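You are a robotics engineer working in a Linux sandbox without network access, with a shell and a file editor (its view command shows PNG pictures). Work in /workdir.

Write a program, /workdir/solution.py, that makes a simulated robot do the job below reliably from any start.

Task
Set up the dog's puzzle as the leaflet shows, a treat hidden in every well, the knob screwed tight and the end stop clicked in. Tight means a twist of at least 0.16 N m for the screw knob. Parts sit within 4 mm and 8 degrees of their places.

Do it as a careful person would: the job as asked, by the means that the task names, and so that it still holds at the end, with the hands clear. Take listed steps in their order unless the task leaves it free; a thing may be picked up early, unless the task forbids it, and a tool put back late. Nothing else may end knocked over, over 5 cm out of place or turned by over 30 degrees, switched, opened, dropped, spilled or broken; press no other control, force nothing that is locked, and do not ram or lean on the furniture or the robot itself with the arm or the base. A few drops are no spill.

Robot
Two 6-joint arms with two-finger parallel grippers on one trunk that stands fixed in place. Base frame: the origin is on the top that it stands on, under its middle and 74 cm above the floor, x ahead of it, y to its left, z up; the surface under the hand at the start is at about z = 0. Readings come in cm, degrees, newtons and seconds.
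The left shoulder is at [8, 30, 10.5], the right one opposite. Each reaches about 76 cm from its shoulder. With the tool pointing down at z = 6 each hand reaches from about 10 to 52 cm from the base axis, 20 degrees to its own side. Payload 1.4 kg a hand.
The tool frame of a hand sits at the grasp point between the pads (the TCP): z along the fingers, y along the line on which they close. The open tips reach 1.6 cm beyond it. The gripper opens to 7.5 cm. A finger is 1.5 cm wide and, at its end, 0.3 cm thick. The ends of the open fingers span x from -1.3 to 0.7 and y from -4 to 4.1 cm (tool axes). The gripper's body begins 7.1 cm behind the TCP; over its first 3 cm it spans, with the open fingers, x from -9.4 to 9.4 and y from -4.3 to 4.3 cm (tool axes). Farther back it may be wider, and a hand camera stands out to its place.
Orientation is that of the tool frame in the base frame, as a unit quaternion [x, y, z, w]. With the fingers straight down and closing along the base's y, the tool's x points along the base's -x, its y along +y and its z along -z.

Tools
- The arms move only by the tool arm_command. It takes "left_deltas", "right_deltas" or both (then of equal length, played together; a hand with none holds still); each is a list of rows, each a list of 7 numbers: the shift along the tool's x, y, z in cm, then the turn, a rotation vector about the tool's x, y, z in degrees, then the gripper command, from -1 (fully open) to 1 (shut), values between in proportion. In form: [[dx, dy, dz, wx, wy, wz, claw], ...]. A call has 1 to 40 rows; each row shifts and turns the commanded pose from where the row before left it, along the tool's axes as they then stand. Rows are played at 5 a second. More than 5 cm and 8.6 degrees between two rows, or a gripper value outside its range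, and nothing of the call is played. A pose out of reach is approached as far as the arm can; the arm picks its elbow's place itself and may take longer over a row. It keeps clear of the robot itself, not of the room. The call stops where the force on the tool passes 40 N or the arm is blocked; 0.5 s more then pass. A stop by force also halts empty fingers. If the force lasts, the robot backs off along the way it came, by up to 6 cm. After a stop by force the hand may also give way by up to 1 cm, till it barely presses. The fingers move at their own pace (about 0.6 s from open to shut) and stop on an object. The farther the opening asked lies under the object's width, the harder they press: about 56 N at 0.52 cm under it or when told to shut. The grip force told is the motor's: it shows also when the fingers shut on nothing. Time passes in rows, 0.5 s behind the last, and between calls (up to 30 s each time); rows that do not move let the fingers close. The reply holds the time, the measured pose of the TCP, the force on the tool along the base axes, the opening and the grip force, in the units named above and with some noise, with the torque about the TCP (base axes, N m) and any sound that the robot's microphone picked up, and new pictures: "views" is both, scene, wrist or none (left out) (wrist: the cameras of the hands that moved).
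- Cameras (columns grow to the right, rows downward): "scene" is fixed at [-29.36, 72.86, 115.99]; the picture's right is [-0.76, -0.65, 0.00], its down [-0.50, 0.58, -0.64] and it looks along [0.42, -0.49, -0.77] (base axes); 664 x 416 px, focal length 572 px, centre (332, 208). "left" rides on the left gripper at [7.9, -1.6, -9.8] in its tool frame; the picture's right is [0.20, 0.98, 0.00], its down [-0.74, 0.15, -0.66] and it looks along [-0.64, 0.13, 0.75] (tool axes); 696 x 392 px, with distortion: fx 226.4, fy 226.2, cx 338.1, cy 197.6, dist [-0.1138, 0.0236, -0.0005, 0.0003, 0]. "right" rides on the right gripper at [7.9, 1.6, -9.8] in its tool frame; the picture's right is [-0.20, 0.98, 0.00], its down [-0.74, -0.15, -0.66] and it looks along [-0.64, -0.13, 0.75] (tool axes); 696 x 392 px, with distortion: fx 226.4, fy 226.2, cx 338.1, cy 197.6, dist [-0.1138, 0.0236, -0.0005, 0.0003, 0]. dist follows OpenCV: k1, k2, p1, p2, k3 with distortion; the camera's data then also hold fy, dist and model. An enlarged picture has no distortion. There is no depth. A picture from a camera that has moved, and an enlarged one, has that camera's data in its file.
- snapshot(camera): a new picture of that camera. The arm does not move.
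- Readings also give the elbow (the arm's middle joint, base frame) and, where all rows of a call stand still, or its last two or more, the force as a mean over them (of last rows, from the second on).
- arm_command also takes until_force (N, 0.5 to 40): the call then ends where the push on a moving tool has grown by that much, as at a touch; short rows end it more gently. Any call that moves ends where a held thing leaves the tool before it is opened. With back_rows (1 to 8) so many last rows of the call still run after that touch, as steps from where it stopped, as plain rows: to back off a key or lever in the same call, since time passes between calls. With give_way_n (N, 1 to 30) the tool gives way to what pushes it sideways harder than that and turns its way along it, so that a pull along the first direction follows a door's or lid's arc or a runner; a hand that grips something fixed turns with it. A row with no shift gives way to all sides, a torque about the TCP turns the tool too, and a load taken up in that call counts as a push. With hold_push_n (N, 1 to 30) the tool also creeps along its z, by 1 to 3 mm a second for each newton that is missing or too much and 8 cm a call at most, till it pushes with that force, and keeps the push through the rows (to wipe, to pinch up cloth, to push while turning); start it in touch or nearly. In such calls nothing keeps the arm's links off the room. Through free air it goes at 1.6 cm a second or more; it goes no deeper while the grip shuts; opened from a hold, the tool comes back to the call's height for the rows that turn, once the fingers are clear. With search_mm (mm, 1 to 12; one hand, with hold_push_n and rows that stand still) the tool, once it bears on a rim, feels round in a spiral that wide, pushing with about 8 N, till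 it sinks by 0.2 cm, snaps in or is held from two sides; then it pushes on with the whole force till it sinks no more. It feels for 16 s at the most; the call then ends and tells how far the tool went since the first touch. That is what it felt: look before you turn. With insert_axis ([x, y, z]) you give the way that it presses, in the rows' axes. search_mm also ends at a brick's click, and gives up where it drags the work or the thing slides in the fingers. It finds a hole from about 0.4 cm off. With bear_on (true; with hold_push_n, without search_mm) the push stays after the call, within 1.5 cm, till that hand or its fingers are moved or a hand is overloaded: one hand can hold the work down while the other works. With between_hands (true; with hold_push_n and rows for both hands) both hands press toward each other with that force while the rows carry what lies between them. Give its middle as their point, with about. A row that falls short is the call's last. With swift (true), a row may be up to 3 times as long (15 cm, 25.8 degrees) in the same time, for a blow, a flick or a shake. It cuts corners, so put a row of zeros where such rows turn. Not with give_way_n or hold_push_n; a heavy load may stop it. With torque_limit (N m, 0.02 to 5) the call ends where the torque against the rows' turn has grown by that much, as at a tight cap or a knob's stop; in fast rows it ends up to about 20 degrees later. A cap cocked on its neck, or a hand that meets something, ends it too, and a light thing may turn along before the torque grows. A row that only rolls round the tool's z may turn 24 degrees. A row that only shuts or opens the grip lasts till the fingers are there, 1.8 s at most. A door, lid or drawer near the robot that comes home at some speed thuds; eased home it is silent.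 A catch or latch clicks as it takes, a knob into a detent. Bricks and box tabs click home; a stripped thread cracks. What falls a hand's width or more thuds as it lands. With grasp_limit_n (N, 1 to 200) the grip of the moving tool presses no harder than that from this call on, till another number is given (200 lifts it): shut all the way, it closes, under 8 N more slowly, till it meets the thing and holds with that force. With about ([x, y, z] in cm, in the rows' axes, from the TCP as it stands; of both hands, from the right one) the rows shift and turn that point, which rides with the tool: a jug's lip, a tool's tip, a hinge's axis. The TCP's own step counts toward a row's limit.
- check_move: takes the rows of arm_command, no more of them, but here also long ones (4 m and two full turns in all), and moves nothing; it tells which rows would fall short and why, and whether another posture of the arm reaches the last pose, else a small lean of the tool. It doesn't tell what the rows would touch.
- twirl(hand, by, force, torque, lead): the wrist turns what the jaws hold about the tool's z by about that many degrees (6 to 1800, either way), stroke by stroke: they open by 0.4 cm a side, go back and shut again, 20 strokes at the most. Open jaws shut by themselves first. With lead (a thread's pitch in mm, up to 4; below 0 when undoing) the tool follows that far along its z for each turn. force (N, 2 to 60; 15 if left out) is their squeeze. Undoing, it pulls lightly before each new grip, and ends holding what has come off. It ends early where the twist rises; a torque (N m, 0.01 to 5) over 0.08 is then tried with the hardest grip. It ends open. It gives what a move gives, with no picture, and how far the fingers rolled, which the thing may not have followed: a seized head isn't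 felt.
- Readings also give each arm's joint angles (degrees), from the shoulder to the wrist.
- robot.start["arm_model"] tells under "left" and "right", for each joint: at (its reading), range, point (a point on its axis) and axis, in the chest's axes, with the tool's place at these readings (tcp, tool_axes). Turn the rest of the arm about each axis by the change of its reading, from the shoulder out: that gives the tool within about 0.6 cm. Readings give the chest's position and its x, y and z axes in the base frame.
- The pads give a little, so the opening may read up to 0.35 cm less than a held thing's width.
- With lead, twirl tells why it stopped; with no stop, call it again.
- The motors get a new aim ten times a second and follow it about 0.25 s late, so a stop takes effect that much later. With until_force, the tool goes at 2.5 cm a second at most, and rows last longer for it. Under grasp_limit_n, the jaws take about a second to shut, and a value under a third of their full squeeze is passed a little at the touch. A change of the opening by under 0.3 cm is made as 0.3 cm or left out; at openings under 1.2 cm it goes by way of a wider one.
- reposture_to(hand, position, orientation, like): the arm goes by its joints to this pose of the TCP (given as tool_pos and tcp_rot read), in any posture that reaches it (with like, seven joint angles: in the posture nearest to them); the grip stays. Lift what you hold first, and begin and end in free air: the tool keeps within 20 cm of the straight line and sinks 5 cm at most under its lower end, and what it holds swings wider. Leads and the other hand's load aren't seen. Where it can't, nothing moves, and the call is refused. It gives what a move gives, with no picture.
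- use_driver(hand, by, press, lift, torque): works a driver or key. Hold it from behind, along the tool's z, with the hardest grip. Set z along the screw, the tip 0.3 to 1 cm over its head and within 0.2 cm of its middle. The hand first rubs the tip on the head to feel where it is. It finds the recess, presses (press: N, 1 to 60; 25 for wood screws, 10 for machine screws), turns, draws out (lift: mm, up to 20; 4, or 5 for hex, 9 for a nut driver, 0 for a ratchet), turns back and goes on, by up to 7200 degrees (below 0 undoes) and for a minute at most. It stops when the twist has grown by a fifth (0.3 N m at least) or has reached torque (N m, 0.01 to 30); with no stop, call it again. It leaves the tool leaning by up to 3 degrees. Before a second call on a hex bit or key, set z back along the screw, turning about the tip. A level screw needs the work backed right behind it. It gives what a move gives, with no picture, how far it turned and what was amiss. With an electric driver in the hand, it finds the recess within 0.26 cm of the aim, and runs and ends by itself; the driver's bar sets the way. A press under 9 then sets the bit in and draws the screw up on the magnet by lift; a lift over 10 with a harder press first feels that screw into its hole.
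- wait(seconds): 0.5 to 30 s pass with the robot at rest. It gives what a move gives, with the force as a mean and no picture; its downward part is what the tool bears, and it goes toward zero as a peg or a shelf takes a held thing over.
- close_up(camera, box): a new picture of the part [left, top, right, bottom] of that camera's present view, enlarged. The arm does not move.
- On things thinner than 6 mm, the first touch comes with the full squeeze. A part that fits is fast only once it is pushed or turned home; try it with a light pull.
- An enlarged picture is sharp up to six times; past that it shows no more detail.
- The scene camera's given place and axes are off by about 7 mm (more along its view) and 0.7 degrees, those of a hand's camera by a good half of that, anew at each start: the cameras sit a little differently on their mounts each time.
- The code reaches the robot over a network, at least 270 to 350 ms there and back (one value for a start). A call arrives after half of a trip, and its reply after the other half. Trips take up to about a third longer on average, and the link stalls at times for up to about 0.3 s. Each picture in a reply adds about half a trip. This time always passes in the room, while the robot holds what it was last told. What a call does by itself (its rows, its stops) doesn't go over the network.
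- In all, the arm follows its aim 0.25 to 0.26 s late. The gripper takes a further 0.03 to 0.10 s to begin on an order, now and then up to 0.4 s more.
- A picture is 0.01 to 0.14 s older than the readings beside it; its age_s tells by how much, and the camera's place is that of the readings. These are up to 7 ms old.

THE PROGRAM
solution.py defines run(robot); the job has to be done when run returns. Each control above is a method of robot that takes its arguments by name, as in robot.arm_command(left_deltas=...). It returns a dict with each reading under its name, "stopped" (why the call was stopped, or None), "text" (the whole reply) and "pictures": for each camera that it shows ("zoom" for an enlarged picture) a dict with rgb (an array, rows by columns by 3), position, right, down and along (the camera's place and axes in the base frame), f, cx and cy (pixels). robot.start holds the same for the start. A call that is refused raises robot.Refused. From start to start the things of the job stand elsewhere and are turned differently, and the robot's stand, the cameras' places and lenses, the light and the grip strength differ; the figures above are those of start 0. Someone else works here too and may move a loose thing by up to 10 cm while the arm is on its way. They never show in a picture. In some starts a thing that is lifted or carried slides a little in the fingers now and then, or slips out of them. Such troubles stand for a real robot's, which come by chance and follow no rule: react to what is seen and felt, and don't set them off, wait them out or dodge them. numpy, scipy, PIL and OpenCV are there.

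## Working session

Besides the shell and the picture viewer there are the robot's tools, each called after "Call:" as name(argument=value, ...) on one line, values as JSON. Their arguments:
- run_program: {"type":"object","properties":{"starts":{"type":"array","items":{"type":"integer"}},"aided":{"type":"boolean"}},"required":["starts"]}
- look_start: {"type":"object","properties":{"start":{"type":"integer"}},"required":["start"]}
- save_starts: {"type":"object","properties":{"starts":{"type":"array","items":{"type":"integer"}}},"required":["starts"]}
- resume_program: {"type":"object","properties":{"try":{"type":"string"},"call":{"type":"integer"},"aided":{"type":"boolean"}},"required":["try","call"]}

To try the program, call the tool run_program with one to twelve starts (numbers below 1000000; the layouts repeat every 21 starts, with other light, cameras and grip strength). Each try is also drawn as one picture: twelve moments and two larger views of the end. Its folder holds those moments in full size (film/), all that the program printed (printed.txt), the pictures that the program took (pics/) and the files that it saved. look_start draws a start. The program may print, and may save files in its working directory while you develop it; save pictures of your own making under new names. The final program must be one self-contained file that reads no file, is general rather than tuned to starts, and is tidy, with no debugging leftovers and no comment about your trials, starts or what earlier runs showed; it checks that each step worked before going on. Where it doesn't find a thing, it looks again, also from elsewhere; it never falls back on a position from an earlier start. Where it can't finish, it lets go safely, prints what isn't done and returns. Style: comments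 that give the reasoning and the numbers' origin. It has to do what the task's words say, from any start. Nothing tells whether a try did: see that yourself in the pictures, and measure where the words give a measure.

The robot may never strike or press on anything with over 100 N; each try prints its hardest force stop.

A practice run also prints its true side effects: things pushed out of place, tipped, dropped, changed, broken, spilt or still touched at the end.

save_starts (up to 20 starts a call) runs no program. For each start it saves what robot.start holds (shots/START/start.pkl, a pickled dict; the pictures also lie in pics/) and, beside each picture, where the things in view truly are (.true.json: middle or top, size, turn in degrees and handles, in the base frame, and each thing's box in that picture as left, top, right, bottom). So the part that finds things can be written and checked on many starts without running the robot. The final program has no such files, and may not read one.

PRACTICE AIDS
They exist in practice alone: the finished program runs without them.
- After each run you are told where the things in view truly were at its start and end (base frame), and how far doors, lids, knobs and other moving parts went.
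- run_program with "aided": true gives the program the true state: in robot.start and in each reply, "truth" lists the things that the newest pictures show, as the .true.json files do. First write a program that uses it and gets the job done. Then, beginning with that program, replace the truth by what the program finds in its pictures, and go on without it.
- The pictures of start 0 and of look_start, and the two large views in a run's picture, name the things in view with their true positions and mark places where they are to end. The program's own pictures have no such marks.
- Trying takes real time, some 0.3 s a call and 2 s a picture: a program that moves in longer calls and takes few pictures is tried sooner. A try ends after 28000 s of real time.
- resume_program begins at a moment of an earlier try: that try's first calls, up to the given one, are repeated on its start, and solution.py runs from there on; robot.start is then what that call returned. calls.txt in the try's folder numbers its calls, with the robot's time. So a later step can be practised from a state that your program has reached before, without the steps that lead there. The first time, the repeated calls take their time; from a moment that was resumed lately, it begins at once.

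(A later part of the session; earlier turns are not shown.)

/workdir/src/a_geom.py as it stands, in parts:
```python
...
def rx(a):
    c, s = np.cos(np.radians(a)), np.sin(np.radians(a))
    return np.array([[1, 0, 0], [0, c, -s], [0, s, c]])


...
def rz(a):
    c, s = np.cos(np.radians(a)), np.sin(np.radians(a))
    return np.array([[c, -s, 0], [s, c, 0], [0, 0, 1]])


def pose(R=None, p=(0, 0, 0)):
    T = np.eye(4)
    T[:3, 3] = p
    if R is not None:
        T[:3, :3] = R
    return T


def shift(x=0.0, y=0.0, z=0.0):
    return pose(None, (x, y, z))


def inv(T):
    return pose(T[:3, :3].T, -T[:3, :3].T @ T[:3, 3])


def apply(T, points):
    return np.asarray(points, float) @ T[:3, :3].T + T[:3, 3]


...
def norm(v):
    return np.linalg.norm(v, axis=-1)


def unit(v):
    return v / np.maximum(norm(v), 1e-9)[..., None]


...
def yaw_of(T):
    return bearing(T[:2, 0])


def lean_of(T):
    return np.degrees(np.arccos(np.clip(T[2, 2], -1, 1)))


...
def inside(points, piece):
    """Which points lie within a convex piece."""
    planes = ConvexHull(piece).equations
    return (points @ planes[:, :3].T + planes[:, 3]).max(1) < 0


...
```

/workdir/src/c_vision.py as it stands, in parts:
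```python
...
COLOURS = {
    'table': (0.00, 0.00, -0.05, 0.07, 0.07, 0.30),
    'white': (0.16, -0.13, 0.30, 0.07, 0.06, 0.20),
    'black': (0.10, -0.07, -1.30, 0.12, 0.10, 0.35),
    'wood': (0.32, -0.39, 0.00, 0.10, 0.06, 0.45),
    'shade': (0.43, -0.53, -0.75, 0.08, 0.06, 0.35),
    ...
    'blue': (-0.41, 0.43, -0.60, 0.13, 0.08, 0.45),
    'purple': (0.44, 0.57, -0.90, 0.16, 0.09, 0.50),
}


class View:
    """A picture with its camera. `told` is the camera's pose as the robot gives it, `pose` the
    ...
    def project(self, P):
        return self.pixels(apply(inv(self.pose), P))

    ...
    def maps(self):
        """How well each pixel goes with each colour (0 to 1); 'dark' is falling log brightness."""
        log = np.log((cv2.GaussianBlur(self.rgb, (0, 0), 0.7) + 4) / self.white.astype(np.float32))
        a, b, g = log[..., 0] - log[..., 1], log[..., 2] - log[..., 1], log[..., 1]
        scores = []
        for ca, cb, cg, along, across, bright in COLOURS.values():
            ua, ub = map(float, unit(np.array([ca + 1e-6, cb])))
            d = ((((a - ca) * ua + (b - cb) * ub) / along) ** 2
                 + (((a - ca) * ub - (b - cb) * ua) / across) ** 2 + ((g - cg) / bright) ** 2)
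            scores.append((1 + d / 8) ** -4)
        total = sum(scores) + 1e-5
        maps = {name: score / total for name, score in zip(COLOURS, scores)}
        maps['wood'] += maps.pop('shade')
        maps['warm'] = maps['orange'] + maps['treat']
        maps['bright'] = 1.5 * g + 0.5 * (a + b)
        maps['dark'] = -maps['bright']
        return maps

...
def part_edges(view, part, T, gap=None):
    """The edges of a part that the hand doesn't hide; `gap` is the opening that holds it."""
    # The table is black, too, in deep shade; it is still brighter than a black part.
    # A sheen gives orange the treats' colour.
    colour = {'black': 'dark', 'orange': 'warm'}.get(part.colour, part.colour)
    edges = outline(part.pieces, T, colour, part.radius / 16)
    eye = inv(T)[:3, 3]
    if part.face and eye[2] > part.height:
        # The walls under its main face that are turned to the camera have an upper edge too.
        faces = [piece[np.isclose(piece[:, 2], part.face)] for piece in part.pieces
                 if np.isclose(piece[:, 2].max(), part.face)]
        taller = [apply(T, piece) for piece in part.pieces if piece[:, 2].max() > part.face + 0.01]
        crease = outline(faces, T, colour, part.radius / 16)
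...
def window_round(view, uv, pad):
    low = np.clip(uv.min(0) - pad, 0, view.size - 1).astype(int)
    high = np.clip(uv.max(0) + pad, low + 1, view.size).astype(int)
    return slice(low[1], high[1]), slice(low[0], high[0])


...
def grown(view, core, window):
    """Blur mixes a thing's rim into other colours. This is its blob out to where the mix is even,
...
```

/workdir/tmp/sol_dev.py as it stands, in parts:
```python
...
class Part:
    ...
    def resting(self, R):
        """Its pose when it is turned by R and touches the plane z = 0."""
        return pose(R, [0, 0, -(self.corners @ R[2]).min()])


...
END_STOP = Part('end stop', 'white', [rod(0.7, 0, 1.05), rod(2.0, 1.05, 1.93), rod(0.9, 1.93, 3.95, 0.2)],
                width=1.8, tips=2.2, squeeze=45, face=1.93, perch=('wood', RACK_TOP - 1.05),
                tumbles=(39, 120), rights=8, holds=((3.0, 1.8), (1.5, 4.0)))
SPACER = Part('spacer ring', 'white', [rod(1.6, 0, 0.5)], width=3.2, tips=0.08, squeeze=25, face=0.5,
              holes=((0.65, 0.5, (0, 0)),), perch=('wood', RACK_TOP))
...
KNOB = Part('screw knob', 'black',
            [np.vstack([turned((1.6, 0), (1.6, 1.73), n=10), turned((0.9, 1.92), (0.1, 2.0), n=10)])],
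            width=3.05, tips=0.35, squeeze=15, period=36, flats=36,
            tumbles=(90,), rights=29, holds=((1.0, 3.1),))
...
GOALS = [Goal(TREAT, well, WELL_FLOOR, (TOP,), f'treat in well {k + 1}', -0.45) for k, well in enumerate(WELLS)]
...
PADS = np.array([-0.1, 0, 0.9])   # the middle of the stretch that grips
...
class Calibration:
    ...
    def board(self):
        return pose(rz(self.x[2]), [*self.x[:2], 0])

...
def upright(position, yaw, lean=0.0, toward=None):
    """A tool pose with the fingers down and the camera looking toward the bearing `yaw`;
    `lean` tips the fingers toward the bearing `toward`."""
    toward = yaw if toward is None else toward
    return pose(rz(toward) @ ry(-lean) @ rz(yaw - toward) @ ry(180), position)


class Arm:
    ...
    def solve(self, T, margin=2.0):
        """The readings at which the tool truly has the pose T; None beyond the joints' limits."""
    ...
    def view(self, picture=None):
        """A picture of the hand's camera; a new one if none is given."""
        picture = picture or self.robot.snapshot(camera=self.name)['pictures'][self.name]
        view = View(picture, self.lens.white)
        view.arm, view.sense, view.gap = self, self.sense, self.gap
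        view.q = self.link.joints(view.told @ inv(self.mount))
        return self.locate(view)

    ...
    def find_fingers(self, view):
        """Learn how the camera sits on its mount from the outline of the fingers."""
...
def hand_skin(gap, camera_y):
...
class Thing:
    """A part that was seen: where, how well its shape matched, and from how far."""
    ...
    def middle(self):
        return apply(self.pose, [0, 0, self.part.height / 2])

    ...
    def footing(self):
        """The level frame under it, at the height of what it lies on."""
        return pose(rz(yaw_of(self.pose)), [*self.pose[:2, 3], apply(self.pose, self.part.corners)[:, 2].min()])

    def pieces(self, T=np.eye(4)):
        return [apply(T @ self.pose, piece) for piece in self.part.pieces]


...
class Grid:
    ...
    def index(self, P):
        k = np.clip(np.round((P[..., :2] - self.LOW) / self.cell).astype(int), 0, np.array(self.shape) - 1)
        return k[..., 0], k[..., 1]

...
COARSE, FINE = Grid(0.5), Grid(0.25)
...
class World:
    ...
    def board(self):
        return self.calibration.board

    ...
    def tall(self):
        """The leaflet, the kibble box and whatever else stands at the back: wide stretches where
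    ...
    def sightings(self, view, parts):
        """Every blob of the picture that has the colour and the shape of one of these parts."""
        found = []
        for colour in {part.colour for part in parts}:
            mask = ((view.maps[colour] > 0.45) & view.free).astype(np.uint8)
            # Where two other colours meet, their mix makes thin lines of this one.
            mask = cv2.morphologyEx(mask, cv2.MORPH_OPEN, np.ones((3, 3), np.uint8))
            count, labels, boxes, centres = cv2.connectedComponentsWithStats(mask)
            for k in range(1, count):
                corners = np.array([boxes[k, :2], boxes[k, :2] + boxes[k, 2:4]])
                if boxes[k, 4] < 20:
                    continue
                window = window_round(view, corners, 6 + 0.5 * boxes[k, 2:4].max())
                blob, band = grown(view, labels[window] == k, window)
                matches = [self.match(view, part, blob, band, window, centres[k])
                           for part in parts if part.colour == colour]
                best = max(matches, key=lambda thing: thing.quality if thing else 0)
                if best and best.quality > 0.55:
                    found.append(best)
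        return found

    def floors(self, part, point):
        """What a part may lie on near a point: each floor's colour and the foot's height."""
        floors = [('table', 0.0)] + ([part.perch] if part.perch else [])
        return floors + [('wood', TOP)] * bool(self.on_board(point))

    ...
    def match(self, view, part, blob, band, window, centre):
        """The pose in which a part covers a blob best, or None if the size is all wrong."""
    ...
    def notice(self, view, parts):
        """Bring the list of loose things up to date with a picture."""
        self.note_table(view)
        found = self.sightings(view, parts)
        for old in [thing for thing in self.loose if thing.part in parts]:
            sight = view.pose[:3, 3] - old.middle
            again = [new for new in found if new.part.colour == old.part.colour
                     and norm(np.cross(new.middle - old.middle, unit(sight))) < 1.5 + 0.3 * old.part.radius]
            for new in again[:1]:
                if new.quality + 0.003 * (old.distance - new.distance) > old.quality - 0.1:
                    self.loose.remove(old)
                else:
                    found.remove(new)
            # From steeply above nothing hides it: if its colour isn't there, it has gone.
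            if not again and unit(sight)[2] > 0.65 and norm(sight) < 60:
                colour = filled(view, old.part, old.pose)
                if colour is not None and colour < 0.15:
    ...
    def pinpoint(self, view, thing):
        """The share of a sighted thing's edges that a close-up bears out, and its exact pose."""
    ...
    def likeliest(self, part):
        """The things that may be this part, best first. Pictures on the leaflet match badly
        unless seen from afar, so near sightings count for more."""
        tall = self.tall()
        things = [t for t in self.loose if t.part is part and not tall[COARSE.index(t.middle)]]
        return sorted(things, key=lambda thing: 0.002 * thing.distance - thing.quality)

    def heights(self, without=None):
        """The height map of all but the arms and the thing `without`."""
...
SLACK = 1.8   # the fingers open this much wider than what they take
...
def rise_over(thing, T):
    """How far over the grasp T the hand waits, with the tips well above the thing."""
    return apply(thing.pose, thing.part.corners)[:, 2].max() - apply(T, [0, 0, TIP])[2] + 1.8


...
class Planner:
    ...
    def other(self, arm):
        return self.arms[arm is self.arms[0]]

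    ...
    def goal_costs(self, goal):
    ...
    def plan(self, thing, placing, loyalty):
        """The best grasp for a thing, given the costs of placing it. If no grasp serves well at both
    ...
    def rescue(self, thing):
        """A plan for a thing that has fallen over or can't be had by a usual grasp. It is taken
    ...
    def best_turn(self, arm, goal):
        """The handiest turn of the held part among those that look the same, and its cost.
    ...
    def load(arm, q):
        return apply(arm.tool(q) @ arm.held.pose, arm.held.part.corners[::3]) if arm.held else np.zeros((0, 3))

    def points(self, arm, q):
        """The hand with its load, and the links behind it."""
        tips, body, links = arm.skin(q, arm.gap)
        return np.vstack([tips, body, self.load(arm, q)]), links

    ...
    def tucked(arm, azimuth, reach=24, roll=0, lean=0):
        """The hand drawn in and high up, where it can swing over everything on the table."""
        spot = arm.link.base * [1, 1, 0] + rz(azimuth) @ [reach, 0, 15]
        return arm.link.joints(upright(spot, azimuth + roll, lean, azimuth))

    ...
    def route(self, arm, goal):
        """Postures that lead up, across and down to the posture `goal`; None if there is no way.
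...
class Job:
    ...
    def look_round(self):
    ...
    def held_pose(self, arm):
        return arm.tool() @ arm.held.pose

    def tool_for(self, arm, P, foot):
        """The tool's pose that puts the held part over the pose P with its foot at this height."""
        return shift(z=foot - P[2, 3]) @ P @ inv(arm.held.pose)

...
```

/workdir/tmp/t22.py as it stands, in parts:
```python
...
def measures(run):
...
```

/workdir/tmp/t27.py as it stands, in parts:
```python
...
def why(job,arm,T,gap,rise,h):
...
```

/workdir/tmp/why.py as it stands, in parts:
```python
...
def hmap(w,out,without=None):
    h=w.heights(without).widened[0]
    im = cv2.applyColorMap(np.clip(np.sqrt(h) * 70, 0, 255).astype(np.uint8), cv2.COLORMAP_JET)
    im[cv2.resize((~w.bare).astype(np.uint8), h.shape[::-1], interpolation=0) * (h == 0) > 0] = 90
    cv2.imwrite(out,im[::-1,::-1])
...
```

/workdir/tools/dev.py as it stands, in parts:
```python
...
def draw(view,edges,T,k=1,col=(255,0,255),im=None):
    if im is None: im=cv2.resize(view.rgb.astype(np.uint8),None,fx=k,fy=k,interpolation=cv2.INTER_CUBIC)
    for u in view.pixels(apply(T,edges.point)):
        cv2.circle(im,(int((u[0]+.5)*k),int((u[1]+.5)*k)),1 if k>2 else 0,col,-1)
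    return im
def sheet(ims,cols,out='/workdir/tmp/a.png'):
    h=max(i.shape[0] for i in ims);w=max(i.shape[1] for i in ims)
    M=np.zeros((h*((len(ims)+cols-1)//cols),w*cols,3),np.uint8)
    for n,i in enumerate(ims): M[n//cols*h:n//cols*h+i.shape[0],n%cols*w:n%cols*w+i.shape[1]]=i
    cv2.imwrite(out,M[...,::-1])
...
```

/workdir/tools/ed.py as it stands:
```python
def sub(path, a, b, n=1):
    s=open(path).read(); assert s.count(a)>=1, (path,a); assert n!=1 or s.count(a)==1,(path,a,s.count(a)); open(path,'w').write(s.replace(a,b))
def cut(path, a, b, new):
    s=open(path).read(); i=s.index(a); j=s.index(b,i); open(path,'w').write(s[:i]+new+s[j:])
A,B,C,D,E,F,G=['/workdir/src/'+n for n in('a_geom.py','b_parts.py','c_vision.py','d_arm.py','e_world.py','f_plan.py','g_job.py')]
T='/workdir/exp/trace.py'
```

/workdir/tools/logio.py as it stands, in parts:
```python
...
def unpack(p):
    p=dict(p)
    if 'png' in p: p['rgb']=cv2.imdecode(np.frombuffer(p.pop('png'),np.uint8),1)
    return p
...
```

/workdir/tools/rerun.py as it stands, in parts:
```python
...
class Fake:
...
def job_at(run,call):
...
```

```bash
cd /workdir && cat > tmp/t29.py <<'E'
from rerun import *
import time
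def desc(thing,p):
    return p.arm and (p.arm.name,'cost %.1f lean %.0f'%(p.cost,-np.degrees(np.arcsin((thing.pose@p.grasp)[2,0]))),None if p.halfway is None else (p.halfway[:2,3],round(lean_of(p.halfway))))
def trial(job,goal,thing):
    pl=job.planner; pl.barred=[]; pl.shunned=[]; t0=time.time()
    for a in job.arms: a.held=None; a.q=pl.tucked(a,-90*a.link.sign); a.gap=goal.part.width+SLACK
    placing=pl.goal_costs(goal); p=pl.plan(thing,placing,.5); print(thing.pose[:3,3],desc(thing,p),'%.1fs'%(time.time()-t0))
    if not p.arm: return
    arm=p.arm; T=thing.pose@p.grasp; q=arm.solve(shift(z=rise_over(thing,T))@T,1); t0=time.time()
    w=pl.route(arm,q); print('  q',q.round(0),'route in',w and len(w),'%.1fs'%(time.time()-t0))
    arm.q=q; arm.held=Thing(thing.part,inv(p.grasp)); arm.gap=p.width; t0=time.time()
    if thing in job.world.loose: job.world.loose.remove(thing)
    P=p.halfway if p.halfway is not None else job.world.board@goal.entry@pl.best_turn(arm,goal)[0]
    q=arm.solve(job.tool_for(arm,P,P[2,3]+1.5 if p.halfway is not None else goal.hover),1)
    w=pl.route(arm,q); print('  q',q.round(0),'route out',w and len(w),'%.1fs'%(time.time()-t0))
    return p
if __name__=='__main__':
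    job=job_at('020_start14',472); w=job.world
    t=Thing(KNOB,pose(rz(yaw_of(job.held_pose(job.arms[1]))),[-.4,-8.2,0])); w.loose.append(t); trial(job,GOALS[16],t)
    job=job_at('020_start15',461); w=job.world
    t=min(w.likeliest(KNOB),key=lambda t:norm(t.middle-[57,2,1])); t.quality=1; trial(job,GOALS[16],t)
    job=job_at('020_start16',411); w=job.world
    t=Thing(END_STOP,pose(rz(72),[47.6,30.6,0])@END_STOP.resting(rx(39))); w.loose.append(t); print(t.middle)
    for yaw in (72,80,90,100):
        t=Thing(END_STOP,pose(rz(yaw),[47.9,30.6,0])@END_STOP.resting(rx(39))); p=trial(job,GOALS[13],t)
        if p and p.halfway is not None: trial(job,GOALS[13],Thing(END_STOP,p.halfway))
    from why import hmap
    ims=[]
    for r,c in (('020_start14',472),('020_start15',461),('020_start16',411)):
        w=job_at(r,c).world; hmap(w,'/workdir/tmp/m1.png'); im=cv2.imread('/workdir/tmp/m1.png')[...,::-1].copy()
        hull=cv2.convexHull(COARSE.points[w.bare][:,:2].astype(np.float32))[:,0]
        cv2.polylines(im,[np.c_[(90-hull[:,1])*4,(80-hull[:,0])*4].astype(np.int32)],True,(255,0,255),2); ims.append(im)
    sheet(ims,2)
E
PYTHONPATH=tools:tmp:$PYTHONPATH python3 tmp/t29.py
```

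```text
[-0.4 -8.2  0. ] ('right', 'cost 17.2 lean -30', (array([  7.5, -12.5]), 0)) 0.6s
  q [ 140.  -21.  148.   38.   29. -110.] route in 135 0.8s
  q [130.  -8. 143.  50.  28. -68.] route out 50 0.1s
[56.889  2.086 -0.024] ('right', 'cost 13.8 lean 39', (array([11. ,  4.5]), 0)) 0.5s
  q [31. 52. 53. 36. -5. -6.] route in 38 0.1s
  q [ 74.  -1. 132.  14. -21. -27.] route out 23 0.1s
[48.782 30.216  1.978]
[47.9   30.6    0.443] None 0.6s
[47.9   30.6    0.443] None 0.5s
[47.9   30.6    0.443] ('left', 'cost 42.8 lean 28', (array([24., 54.]), 39)) 0.7s
  q [ 1. 17. 98. 34. -0.  1.] route in 20 0.0s
  q [ 54.  -5. 131.  23.  -1.   0.] route out 17 0.0s
[24.    54.     0.443] ('left', 'cost 4.4 lean -9', None) 0.3s
  q [54. 30. 81. 77. -1. -0.] route in 8 0.0s
  q [-42. -19. 129.  45.  20.  39.] route out 27 0.1s
[47.9   30.6    0.443] None 0.5s
```

View /workdir/tmp/a.png

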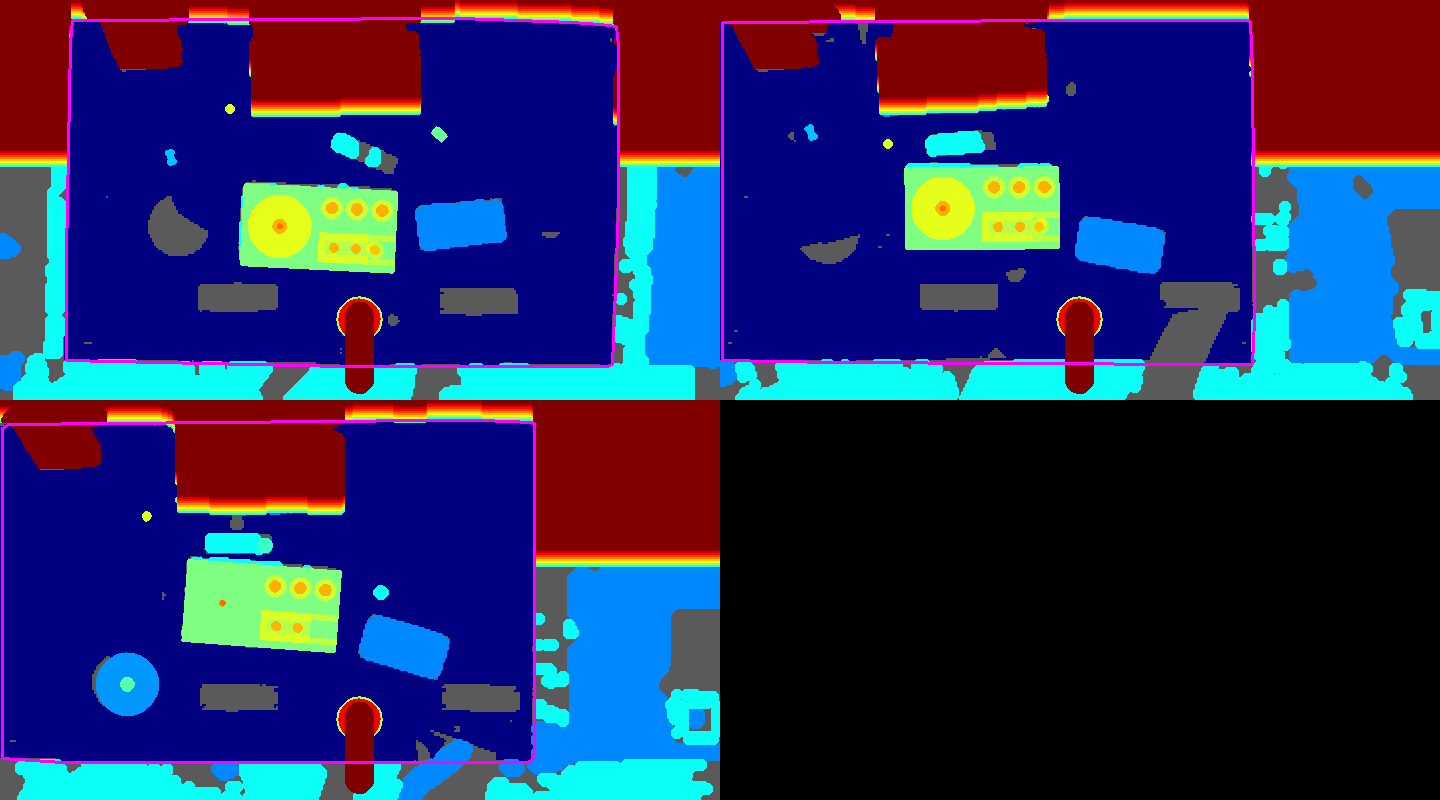

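```bash
cd /workdir && cat > tmp/t30.py <<'E'
from rerun import *
from t22 import measures
from t27 import why
job=job_at('020_start16',411); w=job.world; pl=job.planner; pl.barred=[]; pl.shunned=[]
for k,v,r in measures('020_start16'):
    if k['n']==46:
        S_=w.sightings(v,[END_STOP]); print([(t.pose[:3,3],round(yaw_of(t.pose)),round(lean_of(t.pose)),t.quality) for t in S_])
        for t in S_:
            share,P=w.pinpoint(v,t); print(share,P[:3,3],yaw_of(P),lean_of(P))
        T=inv(v.pose)@P; sheet([draw(v,part_edges(v,END_STOP,T),T,2)],1)
        break
thing=Thing(END_STOP,P); part=END_STOP; h=w.heights(thing); arm=job.arms[0]; print(thing.middle, 'leaflet foot', COARSE.points[w.tall()[:,COARSE.index(thing.middle)[1]].argmax(),0])
for height,width in part.holds:
  tips=hand_skin(width+.4,0)[0]
  for side in (270,):
    for lean in range(14,57,7):
        T = upright(apply(thing.pose, [0, 0, height]), yaw_of(thing.pose) + side, lean) @ shift(*-PADS)
        T = shift(z=max(thing.footing[2, 3] + .25 - apply(T, tips)[:, 2].min(), 0)) @ T
        descent = np.vstack([apply(shift(z=z) @ T, tips) for z in (-0.1, 0.5, 1, 2)])
        print(height,side,lean,why(job,arm,T,width+SLACK,rise_over(thing,T),h),any(inside(descent, piece).any() for piece in thing.pieces()))
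print(pl.rescue(thing).cost)
E
PYTHONPATH=tools:tmp:$PYTHONPATH python3 tmp/t30.py
```

```text
[]Traceback (most recent call last):
  File "/workdir/tmp/t30.py", line 10, in <module>
    T=inv(v.pose)@P; sheet([draw(v,part_edges(v,END_STOP,T),T,2)],1)
      ~~~~~~~~~~~^~
ValueError: matmul: Input operand 1 does not have enough dimensions (has 0, gufunc core with signature (n?,k),(k,m?)->(n?,m?) requires 1)
```

View /workdir/tmp/a.png

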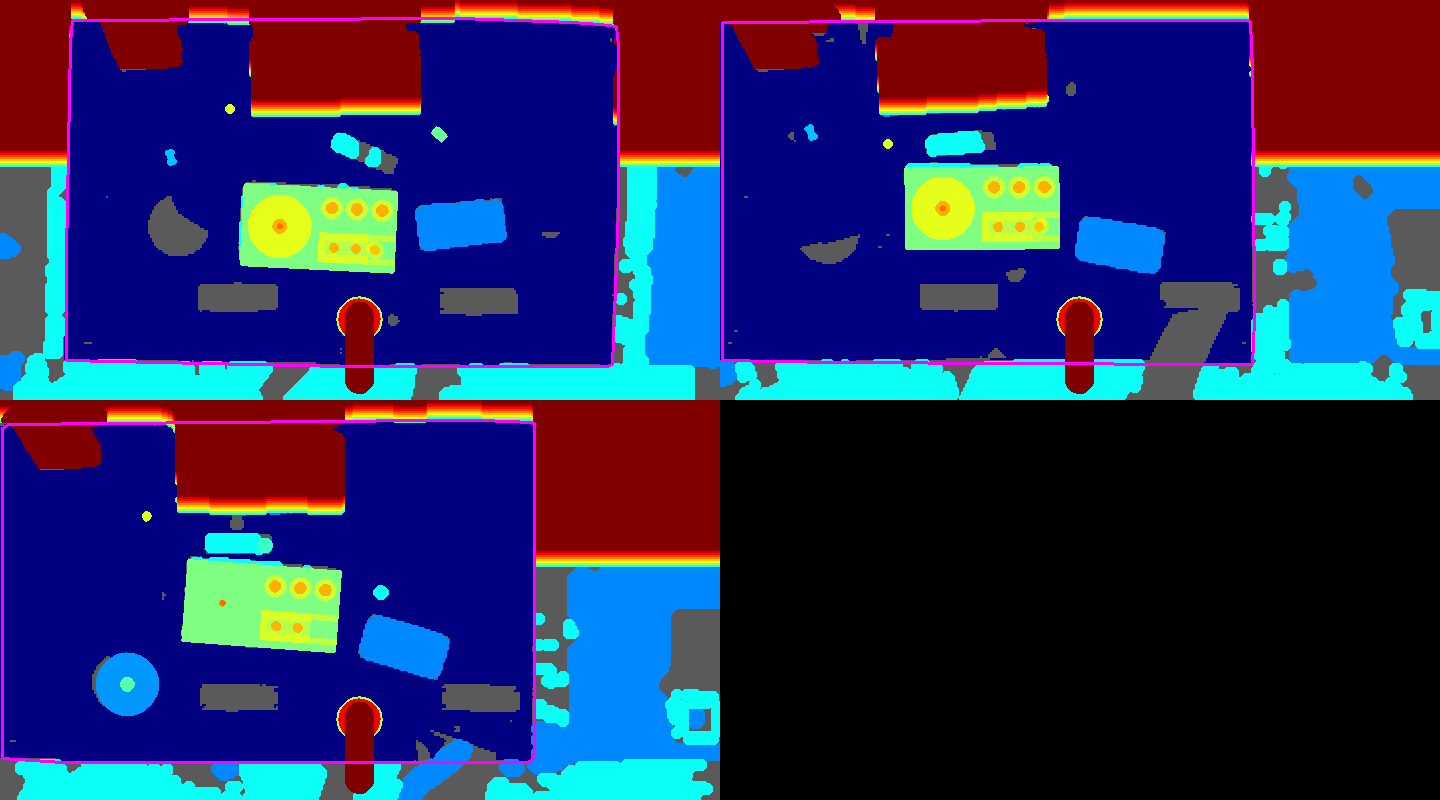

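```bash
cd /workdir && cat > tmp/t31.py <<'E'
from rerun import *
from t22 import measures
def hues(v):
    log = np.log((cv2.GaussianBlur(v.rgb, (0, 0), 0.7) + 4) / v.white.astype(np.float32)); return np.dstack([log[..., 0] - log[..., 1], log[..., 2] - log[..., 1], log[..., 1]])
ims=[]
for k,v,r in measures('020_start16'):
    if k['n']==46:
        H=hues(v); print(v.white,[H[y,x].round(2) for x,y in ((260,200),(300,200),(310,300),(400,130),(400,200),(470,230),(430,290),(230,100),(400,360))])
        ims+=[v.rgb.astype(np.uint8),np.dstack([v.maps[n]*255 for n in ('white','table','black')]).astype(np.uint8)]
L=[e for e in load('020_start16') if e[0]!='note']
job=job_at('020_start16',411)
for i in (411,416,433):
    r=L[i][2]; print(L[i][0],list(r.get('pictures') or {}))
    if r.get('pictures'):
        v=View(unpack(r['pictures']['left']),job.arms[0].lens.white); u=v.project(np.array([49.,30.6,2])).astype(int); w=np.s_[max(u[1]-65,0):u[1]+65,max(u[0]-116,0):u[0]+116]
        ims+=[cv2.resize(a[w].astype(np.uint8),None,fx=3,fy=3) for a in (v.rgb,np.dstack([v.maps[n]*255 for n in ('white','table','black')]))]
sheet(ims[:6],2)
E
PYTHONPATH=tools:tmp:$PYTHONPATH python3 tmp/t31.py
```

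```text
[136. 151. 153.] [array([ 0.17, -0.15,  0.18], dtype=float32), array([ 0.16, -0.18, -0.24], dtype=float32), array([ 0.17, -0.17, -0.61], dtype=float32), array([ 0.15, -0.17, -0.37], dtype=float32), array([ 0.16, -0.14,  0.06], dtype=float32), array([ 0.16, -0.17, -0.22], dtype=float32), array([ 0.15, -0.11, -0.04], dtype=float32), array([ 0.04, -0.03, -0.24], dtype=float32), array([-0.  , -0.06, -1.33], dtype=float32)]
snapshot ['left']
snapshot ['left']
snapshot ['left']
```

View /workdir/tmp/a.png

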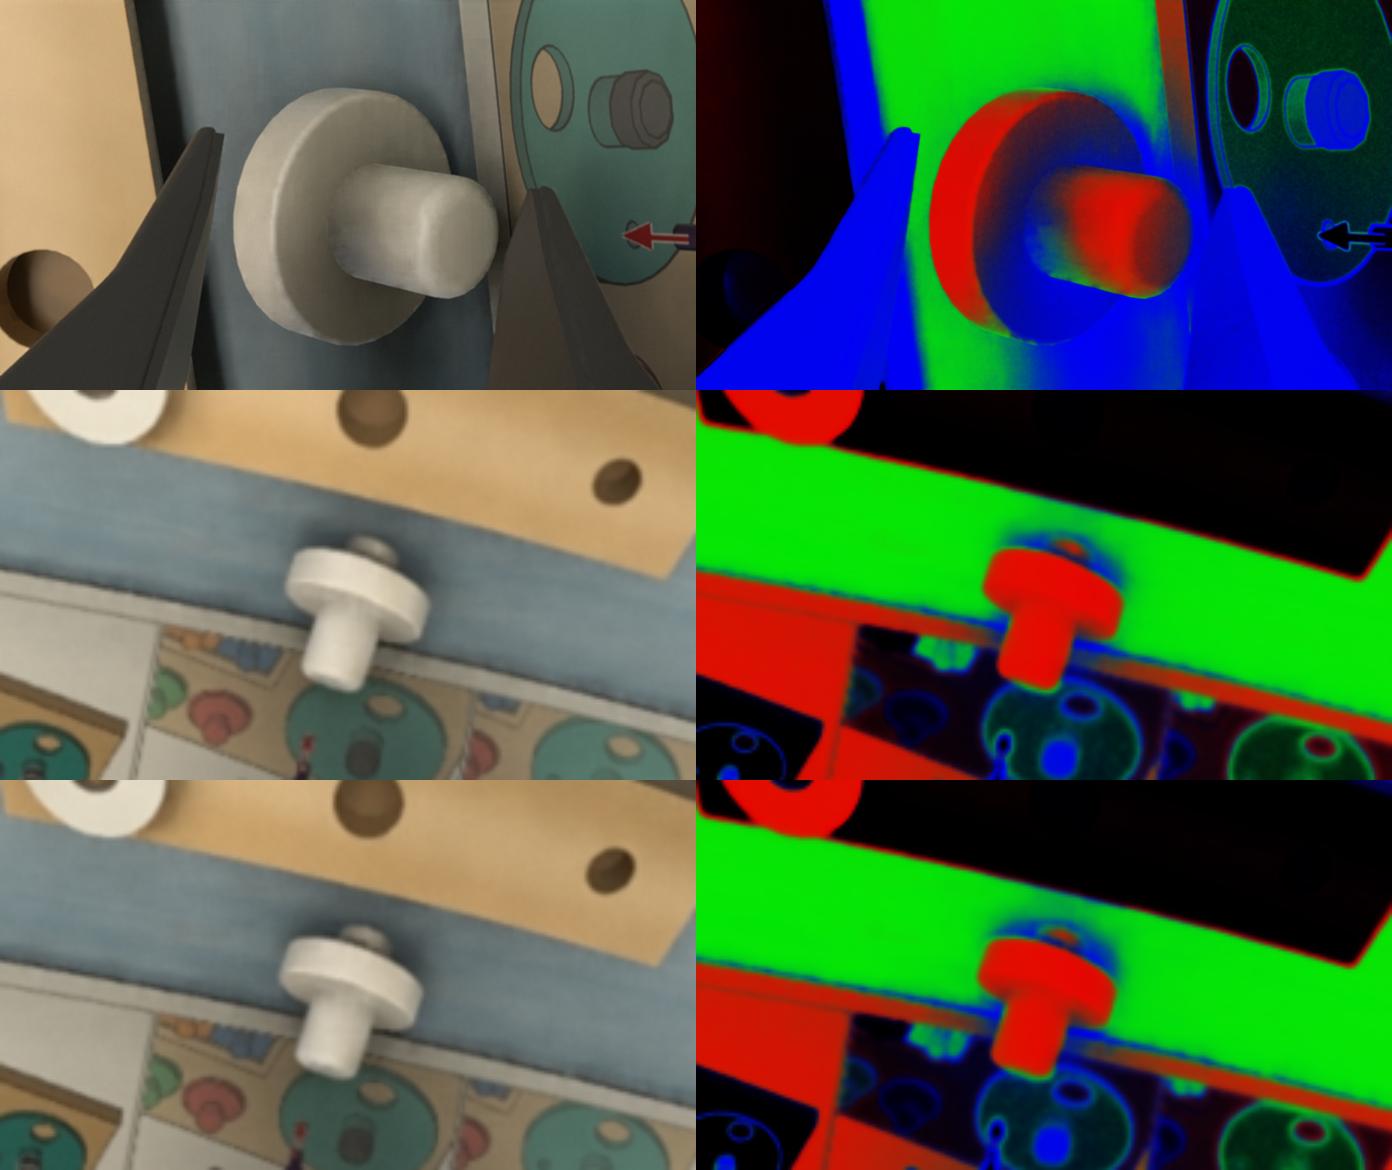

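```bash
cd /workdir && cat > tmp/p22.py <<'E'
from ed import *
sub(C,'''    'purple': (0.44, 0.57, -0.90, 0.16, 0.09, 0.50),
}
''','''    'purple': (0.44, 0.57, -0.90, 0.16, 0.09, 0.50),
}
GREY = (0.16, -0.16, -0.30, 0.06, 0.05, 0.22)   # white in the shade
''')
cut(C,"        scores = []\n","        maps['wood'] += ",'''
        def score(ca, cb, cg, along, across, bright):
            ua, ub = map(float, unit(np.array([ca + 1e-6, cb])))
            d = ((((a - ca) * ua + (b - cb) * ub) / along) ** 2
                 + (((a - ca) * ub - (b - cb) * ua) / across) ** 2 + ((g - cg) / bright) ** 2)
            return (1 + d / 8) ** -4

        scores, grey = {name: score(*colour) for name, colour in COLOURS.items()}, score(*GREY)
        total = sum(scores.values()) + 1e-5
        maps = {name: one / total for name, one in scores.items()}
        maps['pale'] = (scores['white'] + grey) / (total + grey)
''')
sub(C,"{'black': 'dark', 'orange': 'warm'}","{'black': 'dark', 'orange': 'warm', 'white': 'pale'}")
cut(E,"        found = []\n        for colour in {part","    def floors(",'''        found, names = [], {part.colour: part.colour for part in parts}
        if 'white' in names:
            # With its shaded sides a white part is whole; without them it stands out from white paper.
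            names['pale'] = 'white'
        for name, colour in names.items():
            mask = ((view.maps[name] > 0.45) & view.free).astype(np.uint8)
            # Where two other colours meet, their mix makes thin lines of this one.
            mask = cv2.morphologyEx(mask, cv2.MORPH_OPEN, np.ones((3, 3), np.uint8))
            count, labels, boxes, centres = cv2.connectedComponentsWithStats(mask)
            for k in range(1, count):
                corners = np.array([boxes[k, :2], boxes[k, :2] + boxes[k, 2:4]])
                if boxes[k, 4] < 20:
                    continue
                window = window_round(view, corners, 6 + 0.5 * boxes[k, 2:4].max())
                blob, band = grown(view, labels[window] == k, window)
                found += [self.match(view, part, blob, band, window, centres[k])
                          for part in parts if part.colour == colour]
        found = sorted((thing for thing in found if thing and thing.quality > 0.55), key=lambda thing: -thing.quality)
        return [thing for k, thing in enumerate(found) if not any(thing.lines_up(view, other) for other in found[:k])]

''')
sub(E,'''    def pieces(self, T=np.eye(4)):
''','''    def lines_up(self, view, other):
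        """Could the two be one and the same blob of a picture?"""
        aside = np.cross(other.middle - self.middle, unit(view.pose[:3, 3] - self.middle))
        return other.part.colour == self.part.colour and norm(aside) < 1.5 + 0.3 * self.part.radius

    def pieces(self, T=np.eye(4)):
''')
sub(E,'''            again = [new for new in found if new.part.colour == old.part.colour
                     and norm(np.cross(new.middle - old.middle, unit(sight))) < 1.5 + 0.3 * old.part.radius]
''','''            again = [new for new in found if old.lines_up(view, new)]
''')
E
PYTHONPATH=tools:$PYTHONPATH python3 tmp/p22.py; PYTHONPATH=tools:tmp:$PYTHONPATH python3 tmp/t30.py
cat > tmp/t32.py <<'E'
from rerun import *
import time
for run in sys.argv[1:]:
    job=Job(Fake(run,100)); t0=time.time()
    for arm in job.arms:
        arm.lens.blocked = arm.view(job.robot.start['pictures'][arm.name]).blocked
        arm.find_fingers(arm.view(job.robot.start['pictures'][arm.name]))
    job.look_round(); w=job.world
    print(run,'%.0fs'%(time.time()-t0),[(t.part.name[:3],*t.middle[:2].round(0).tolist(),round(lean_of(t.pose)),round(float(t.quality),2)) for p in (END_STOP,SPACER) for t in w.likeliest(p)],len(w.loose),flush=True)
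import resource; print(resource.getrusage(0).ru_maxrss//1000,'MB')
E
PYTHONPATH=tools:tmp:$PYTHONPATH python3 tmp/t32.py 020_start{3,7,12,13,14,15} > /tmp/o1 & PYTHONPATH=tools:tmp:$PYTHONPATH python3 tmp/t32.py 020_start{16,17,19} 019_start{0,4,8,9} > /tmp/o2; wait; cat /tmp/o1 /tmp/o2
```

```text
[(array([48.493, 30.508,  0.   ]), 0, 0, np.float64(0.6536040505192727))]
0.5614035087719298 [48.587 30.325  0.623] -0.003390106507340489 0.00023387788502799478
[48.587 30.325  2.598] leaflet foot [ 51.5 -90.    0. ]
3.0 270 14 [ 1. 35. 75. 67. 13. 91.] room 21.73 tips 2.13 body 2.15 [53.4 33.2 10.9] links 15.01 cost 3.4 False
3.0 270 21 [ 4. 36. 75. 69. 20. 94.] room 21.56 tips 2.06 body 1.75 [53.4 34.1 10.5] links 15.23 cost 7.7 False
3.0 270 28 [ 7. 37. 74. 71. 27. 98.] room 21.17 tips 2.01 body 1.24 [53.4 34.9 10. ] links 15.38 cost 8.3 True
3.0 270 35 [  9.  39.  72.  74.  34. 102.] room 20.47 tips 1.97 body 0.64 [53.4 35.6  9.4] links 15.16 cost inf True
3.0 270 42 [ 12.  42.  70.  77.  40. 106.] room 19.20 tips 1.46 body -0.05 [53.4 36.3  8.8] links 14.70 cost inf True
3.0 270 49 reach_high True
3.0 270 56 None True
1.5 270 14 [ 1. 36. 78. 64. 13. 91.] room 22.22 tips -2.35 body -1.62 [54.2 32.9  8.5] links 13.51 cost inf False
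1.5 270 21 [ 4. 36. 77. 66. 20. 94.] room 22.05 tips -2.42 body -1.99 [54.2 33.7  8.1] links 13.73 cost inf False
1.5 270 28 [ 7. 38. 76. 68. 27. 98.] room 21.55 tips -2.47 body -2.44 [54.2 34.4  7.7] links 13.88 cost inf False
1.5 270 35 [  9.  39.  75.  70.  34. 102.] room 20.98 tips -2.51 body -2.98 [54.2 35.   7.1] links 13.66 cost inf False
1.5 270 42 [ 12.  42.  72.  74.  40. 106.] room 19.78 tips -2.73 body -3.59 [54.2 35.6  6.5] links 13.20 cost inf False
1.5 270 49 reach_high False
1.5 270 56 None False
4.173377766720957
020_start3 32s [('end', 46.0, -26.0, 0, 0.92), ('spa', 43.0, -19.0, 0, 0.86)] 18
020_start7 29s [('end', 40.0, -11.0, 0, 0.89), ('end', 5.0, -19.0, 0, 0.57), ('spa', 41.0, -17.0, 0, 0.84), ('spa', -4.0, -81.0, 0, 0.61)] 21
020_start12 37s [('end', 53.0, 3.0, 0, 0.71), ('end', 32.0, 53.0, 0, 0.55), ('end', 4.0, -19.0, 0, 0.57), ('spa', 45.0, -23.0, 0, 0.85), ('spa', 28.0, -83.0, 0, 0.69), ('spa', -2.0, -80.0, 0, 0.59), ('spa', -5.0, -81.0, 0, 0.58)] 24
020_start13 25s [('end', 43.0, 12.0, 0, 0.93), ('spa', 44.0, -6.0, 0, 0.84), ('spa', -4.0, -71.0, 0, 0.68), ('spa', -1.0, -71.0, 0, 0.63)] 20
020_start14 25s [('end', 41.0, -2.0, 0, 0.92), ('spa', 39.0, -7.0, 0, 0.84)] 18
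020_start15 25s [('end', 44.0, 6.0, 0, 0.94), ('end', 6.0, -19.0, 0, 0.55), ('spa', 44.0, 24.0, 0, 0.87), ('spa', 25.0, -2.0, 0, 0.59)] 20
404 MB
020_start16 31s [('spa', 44.0, 23.0, 0, 0.83)] 19
020_start17 32s [('end', 30.0, 9.0, 0, 0.95), ('spa', 40.0, -24.0, 0, 0.92), ('spa', 37.0, -83.0, 0, 0.62), ('spa', 45.0, -80.0, 0, 0.56)] 21
020_start19 25s [('end', 9.0, 7.0, 0, 0.97), ('spa', 46.0, 8.0, 0, 0.77)] 19
019_start0 23s [('end', 10.0, 12.0, 0, 0.97), ('spa', 46.0, -5.0, 0, 0.8)] 20
019_start4 37s [('end', 39.0, -14.0, 0, 0.92), ('end', 45.0, -19.0, 0, 0.63), ('end', 62.0, 48.0, 0, 0.57), ('spa', 41.0, -20.0, 0, 0.87)] 23
019_start8 34s [('end', 7.0, -20.0, 0, 0.64), ('end', 9.0, -11.0, 0, 0.62), ('spa', 43.0, -19.0, 0, 0.87)] 19
019_start9 28s [('end', 43.0, 30.0, 0, 0.92), ('end', 66.0, -42.0, 0, 0.56), ('spa', 44.0, 24.0, 0, 0.81), ('spa', 62.0, -38.0, 0, 0.56)] 20
480 MB
```

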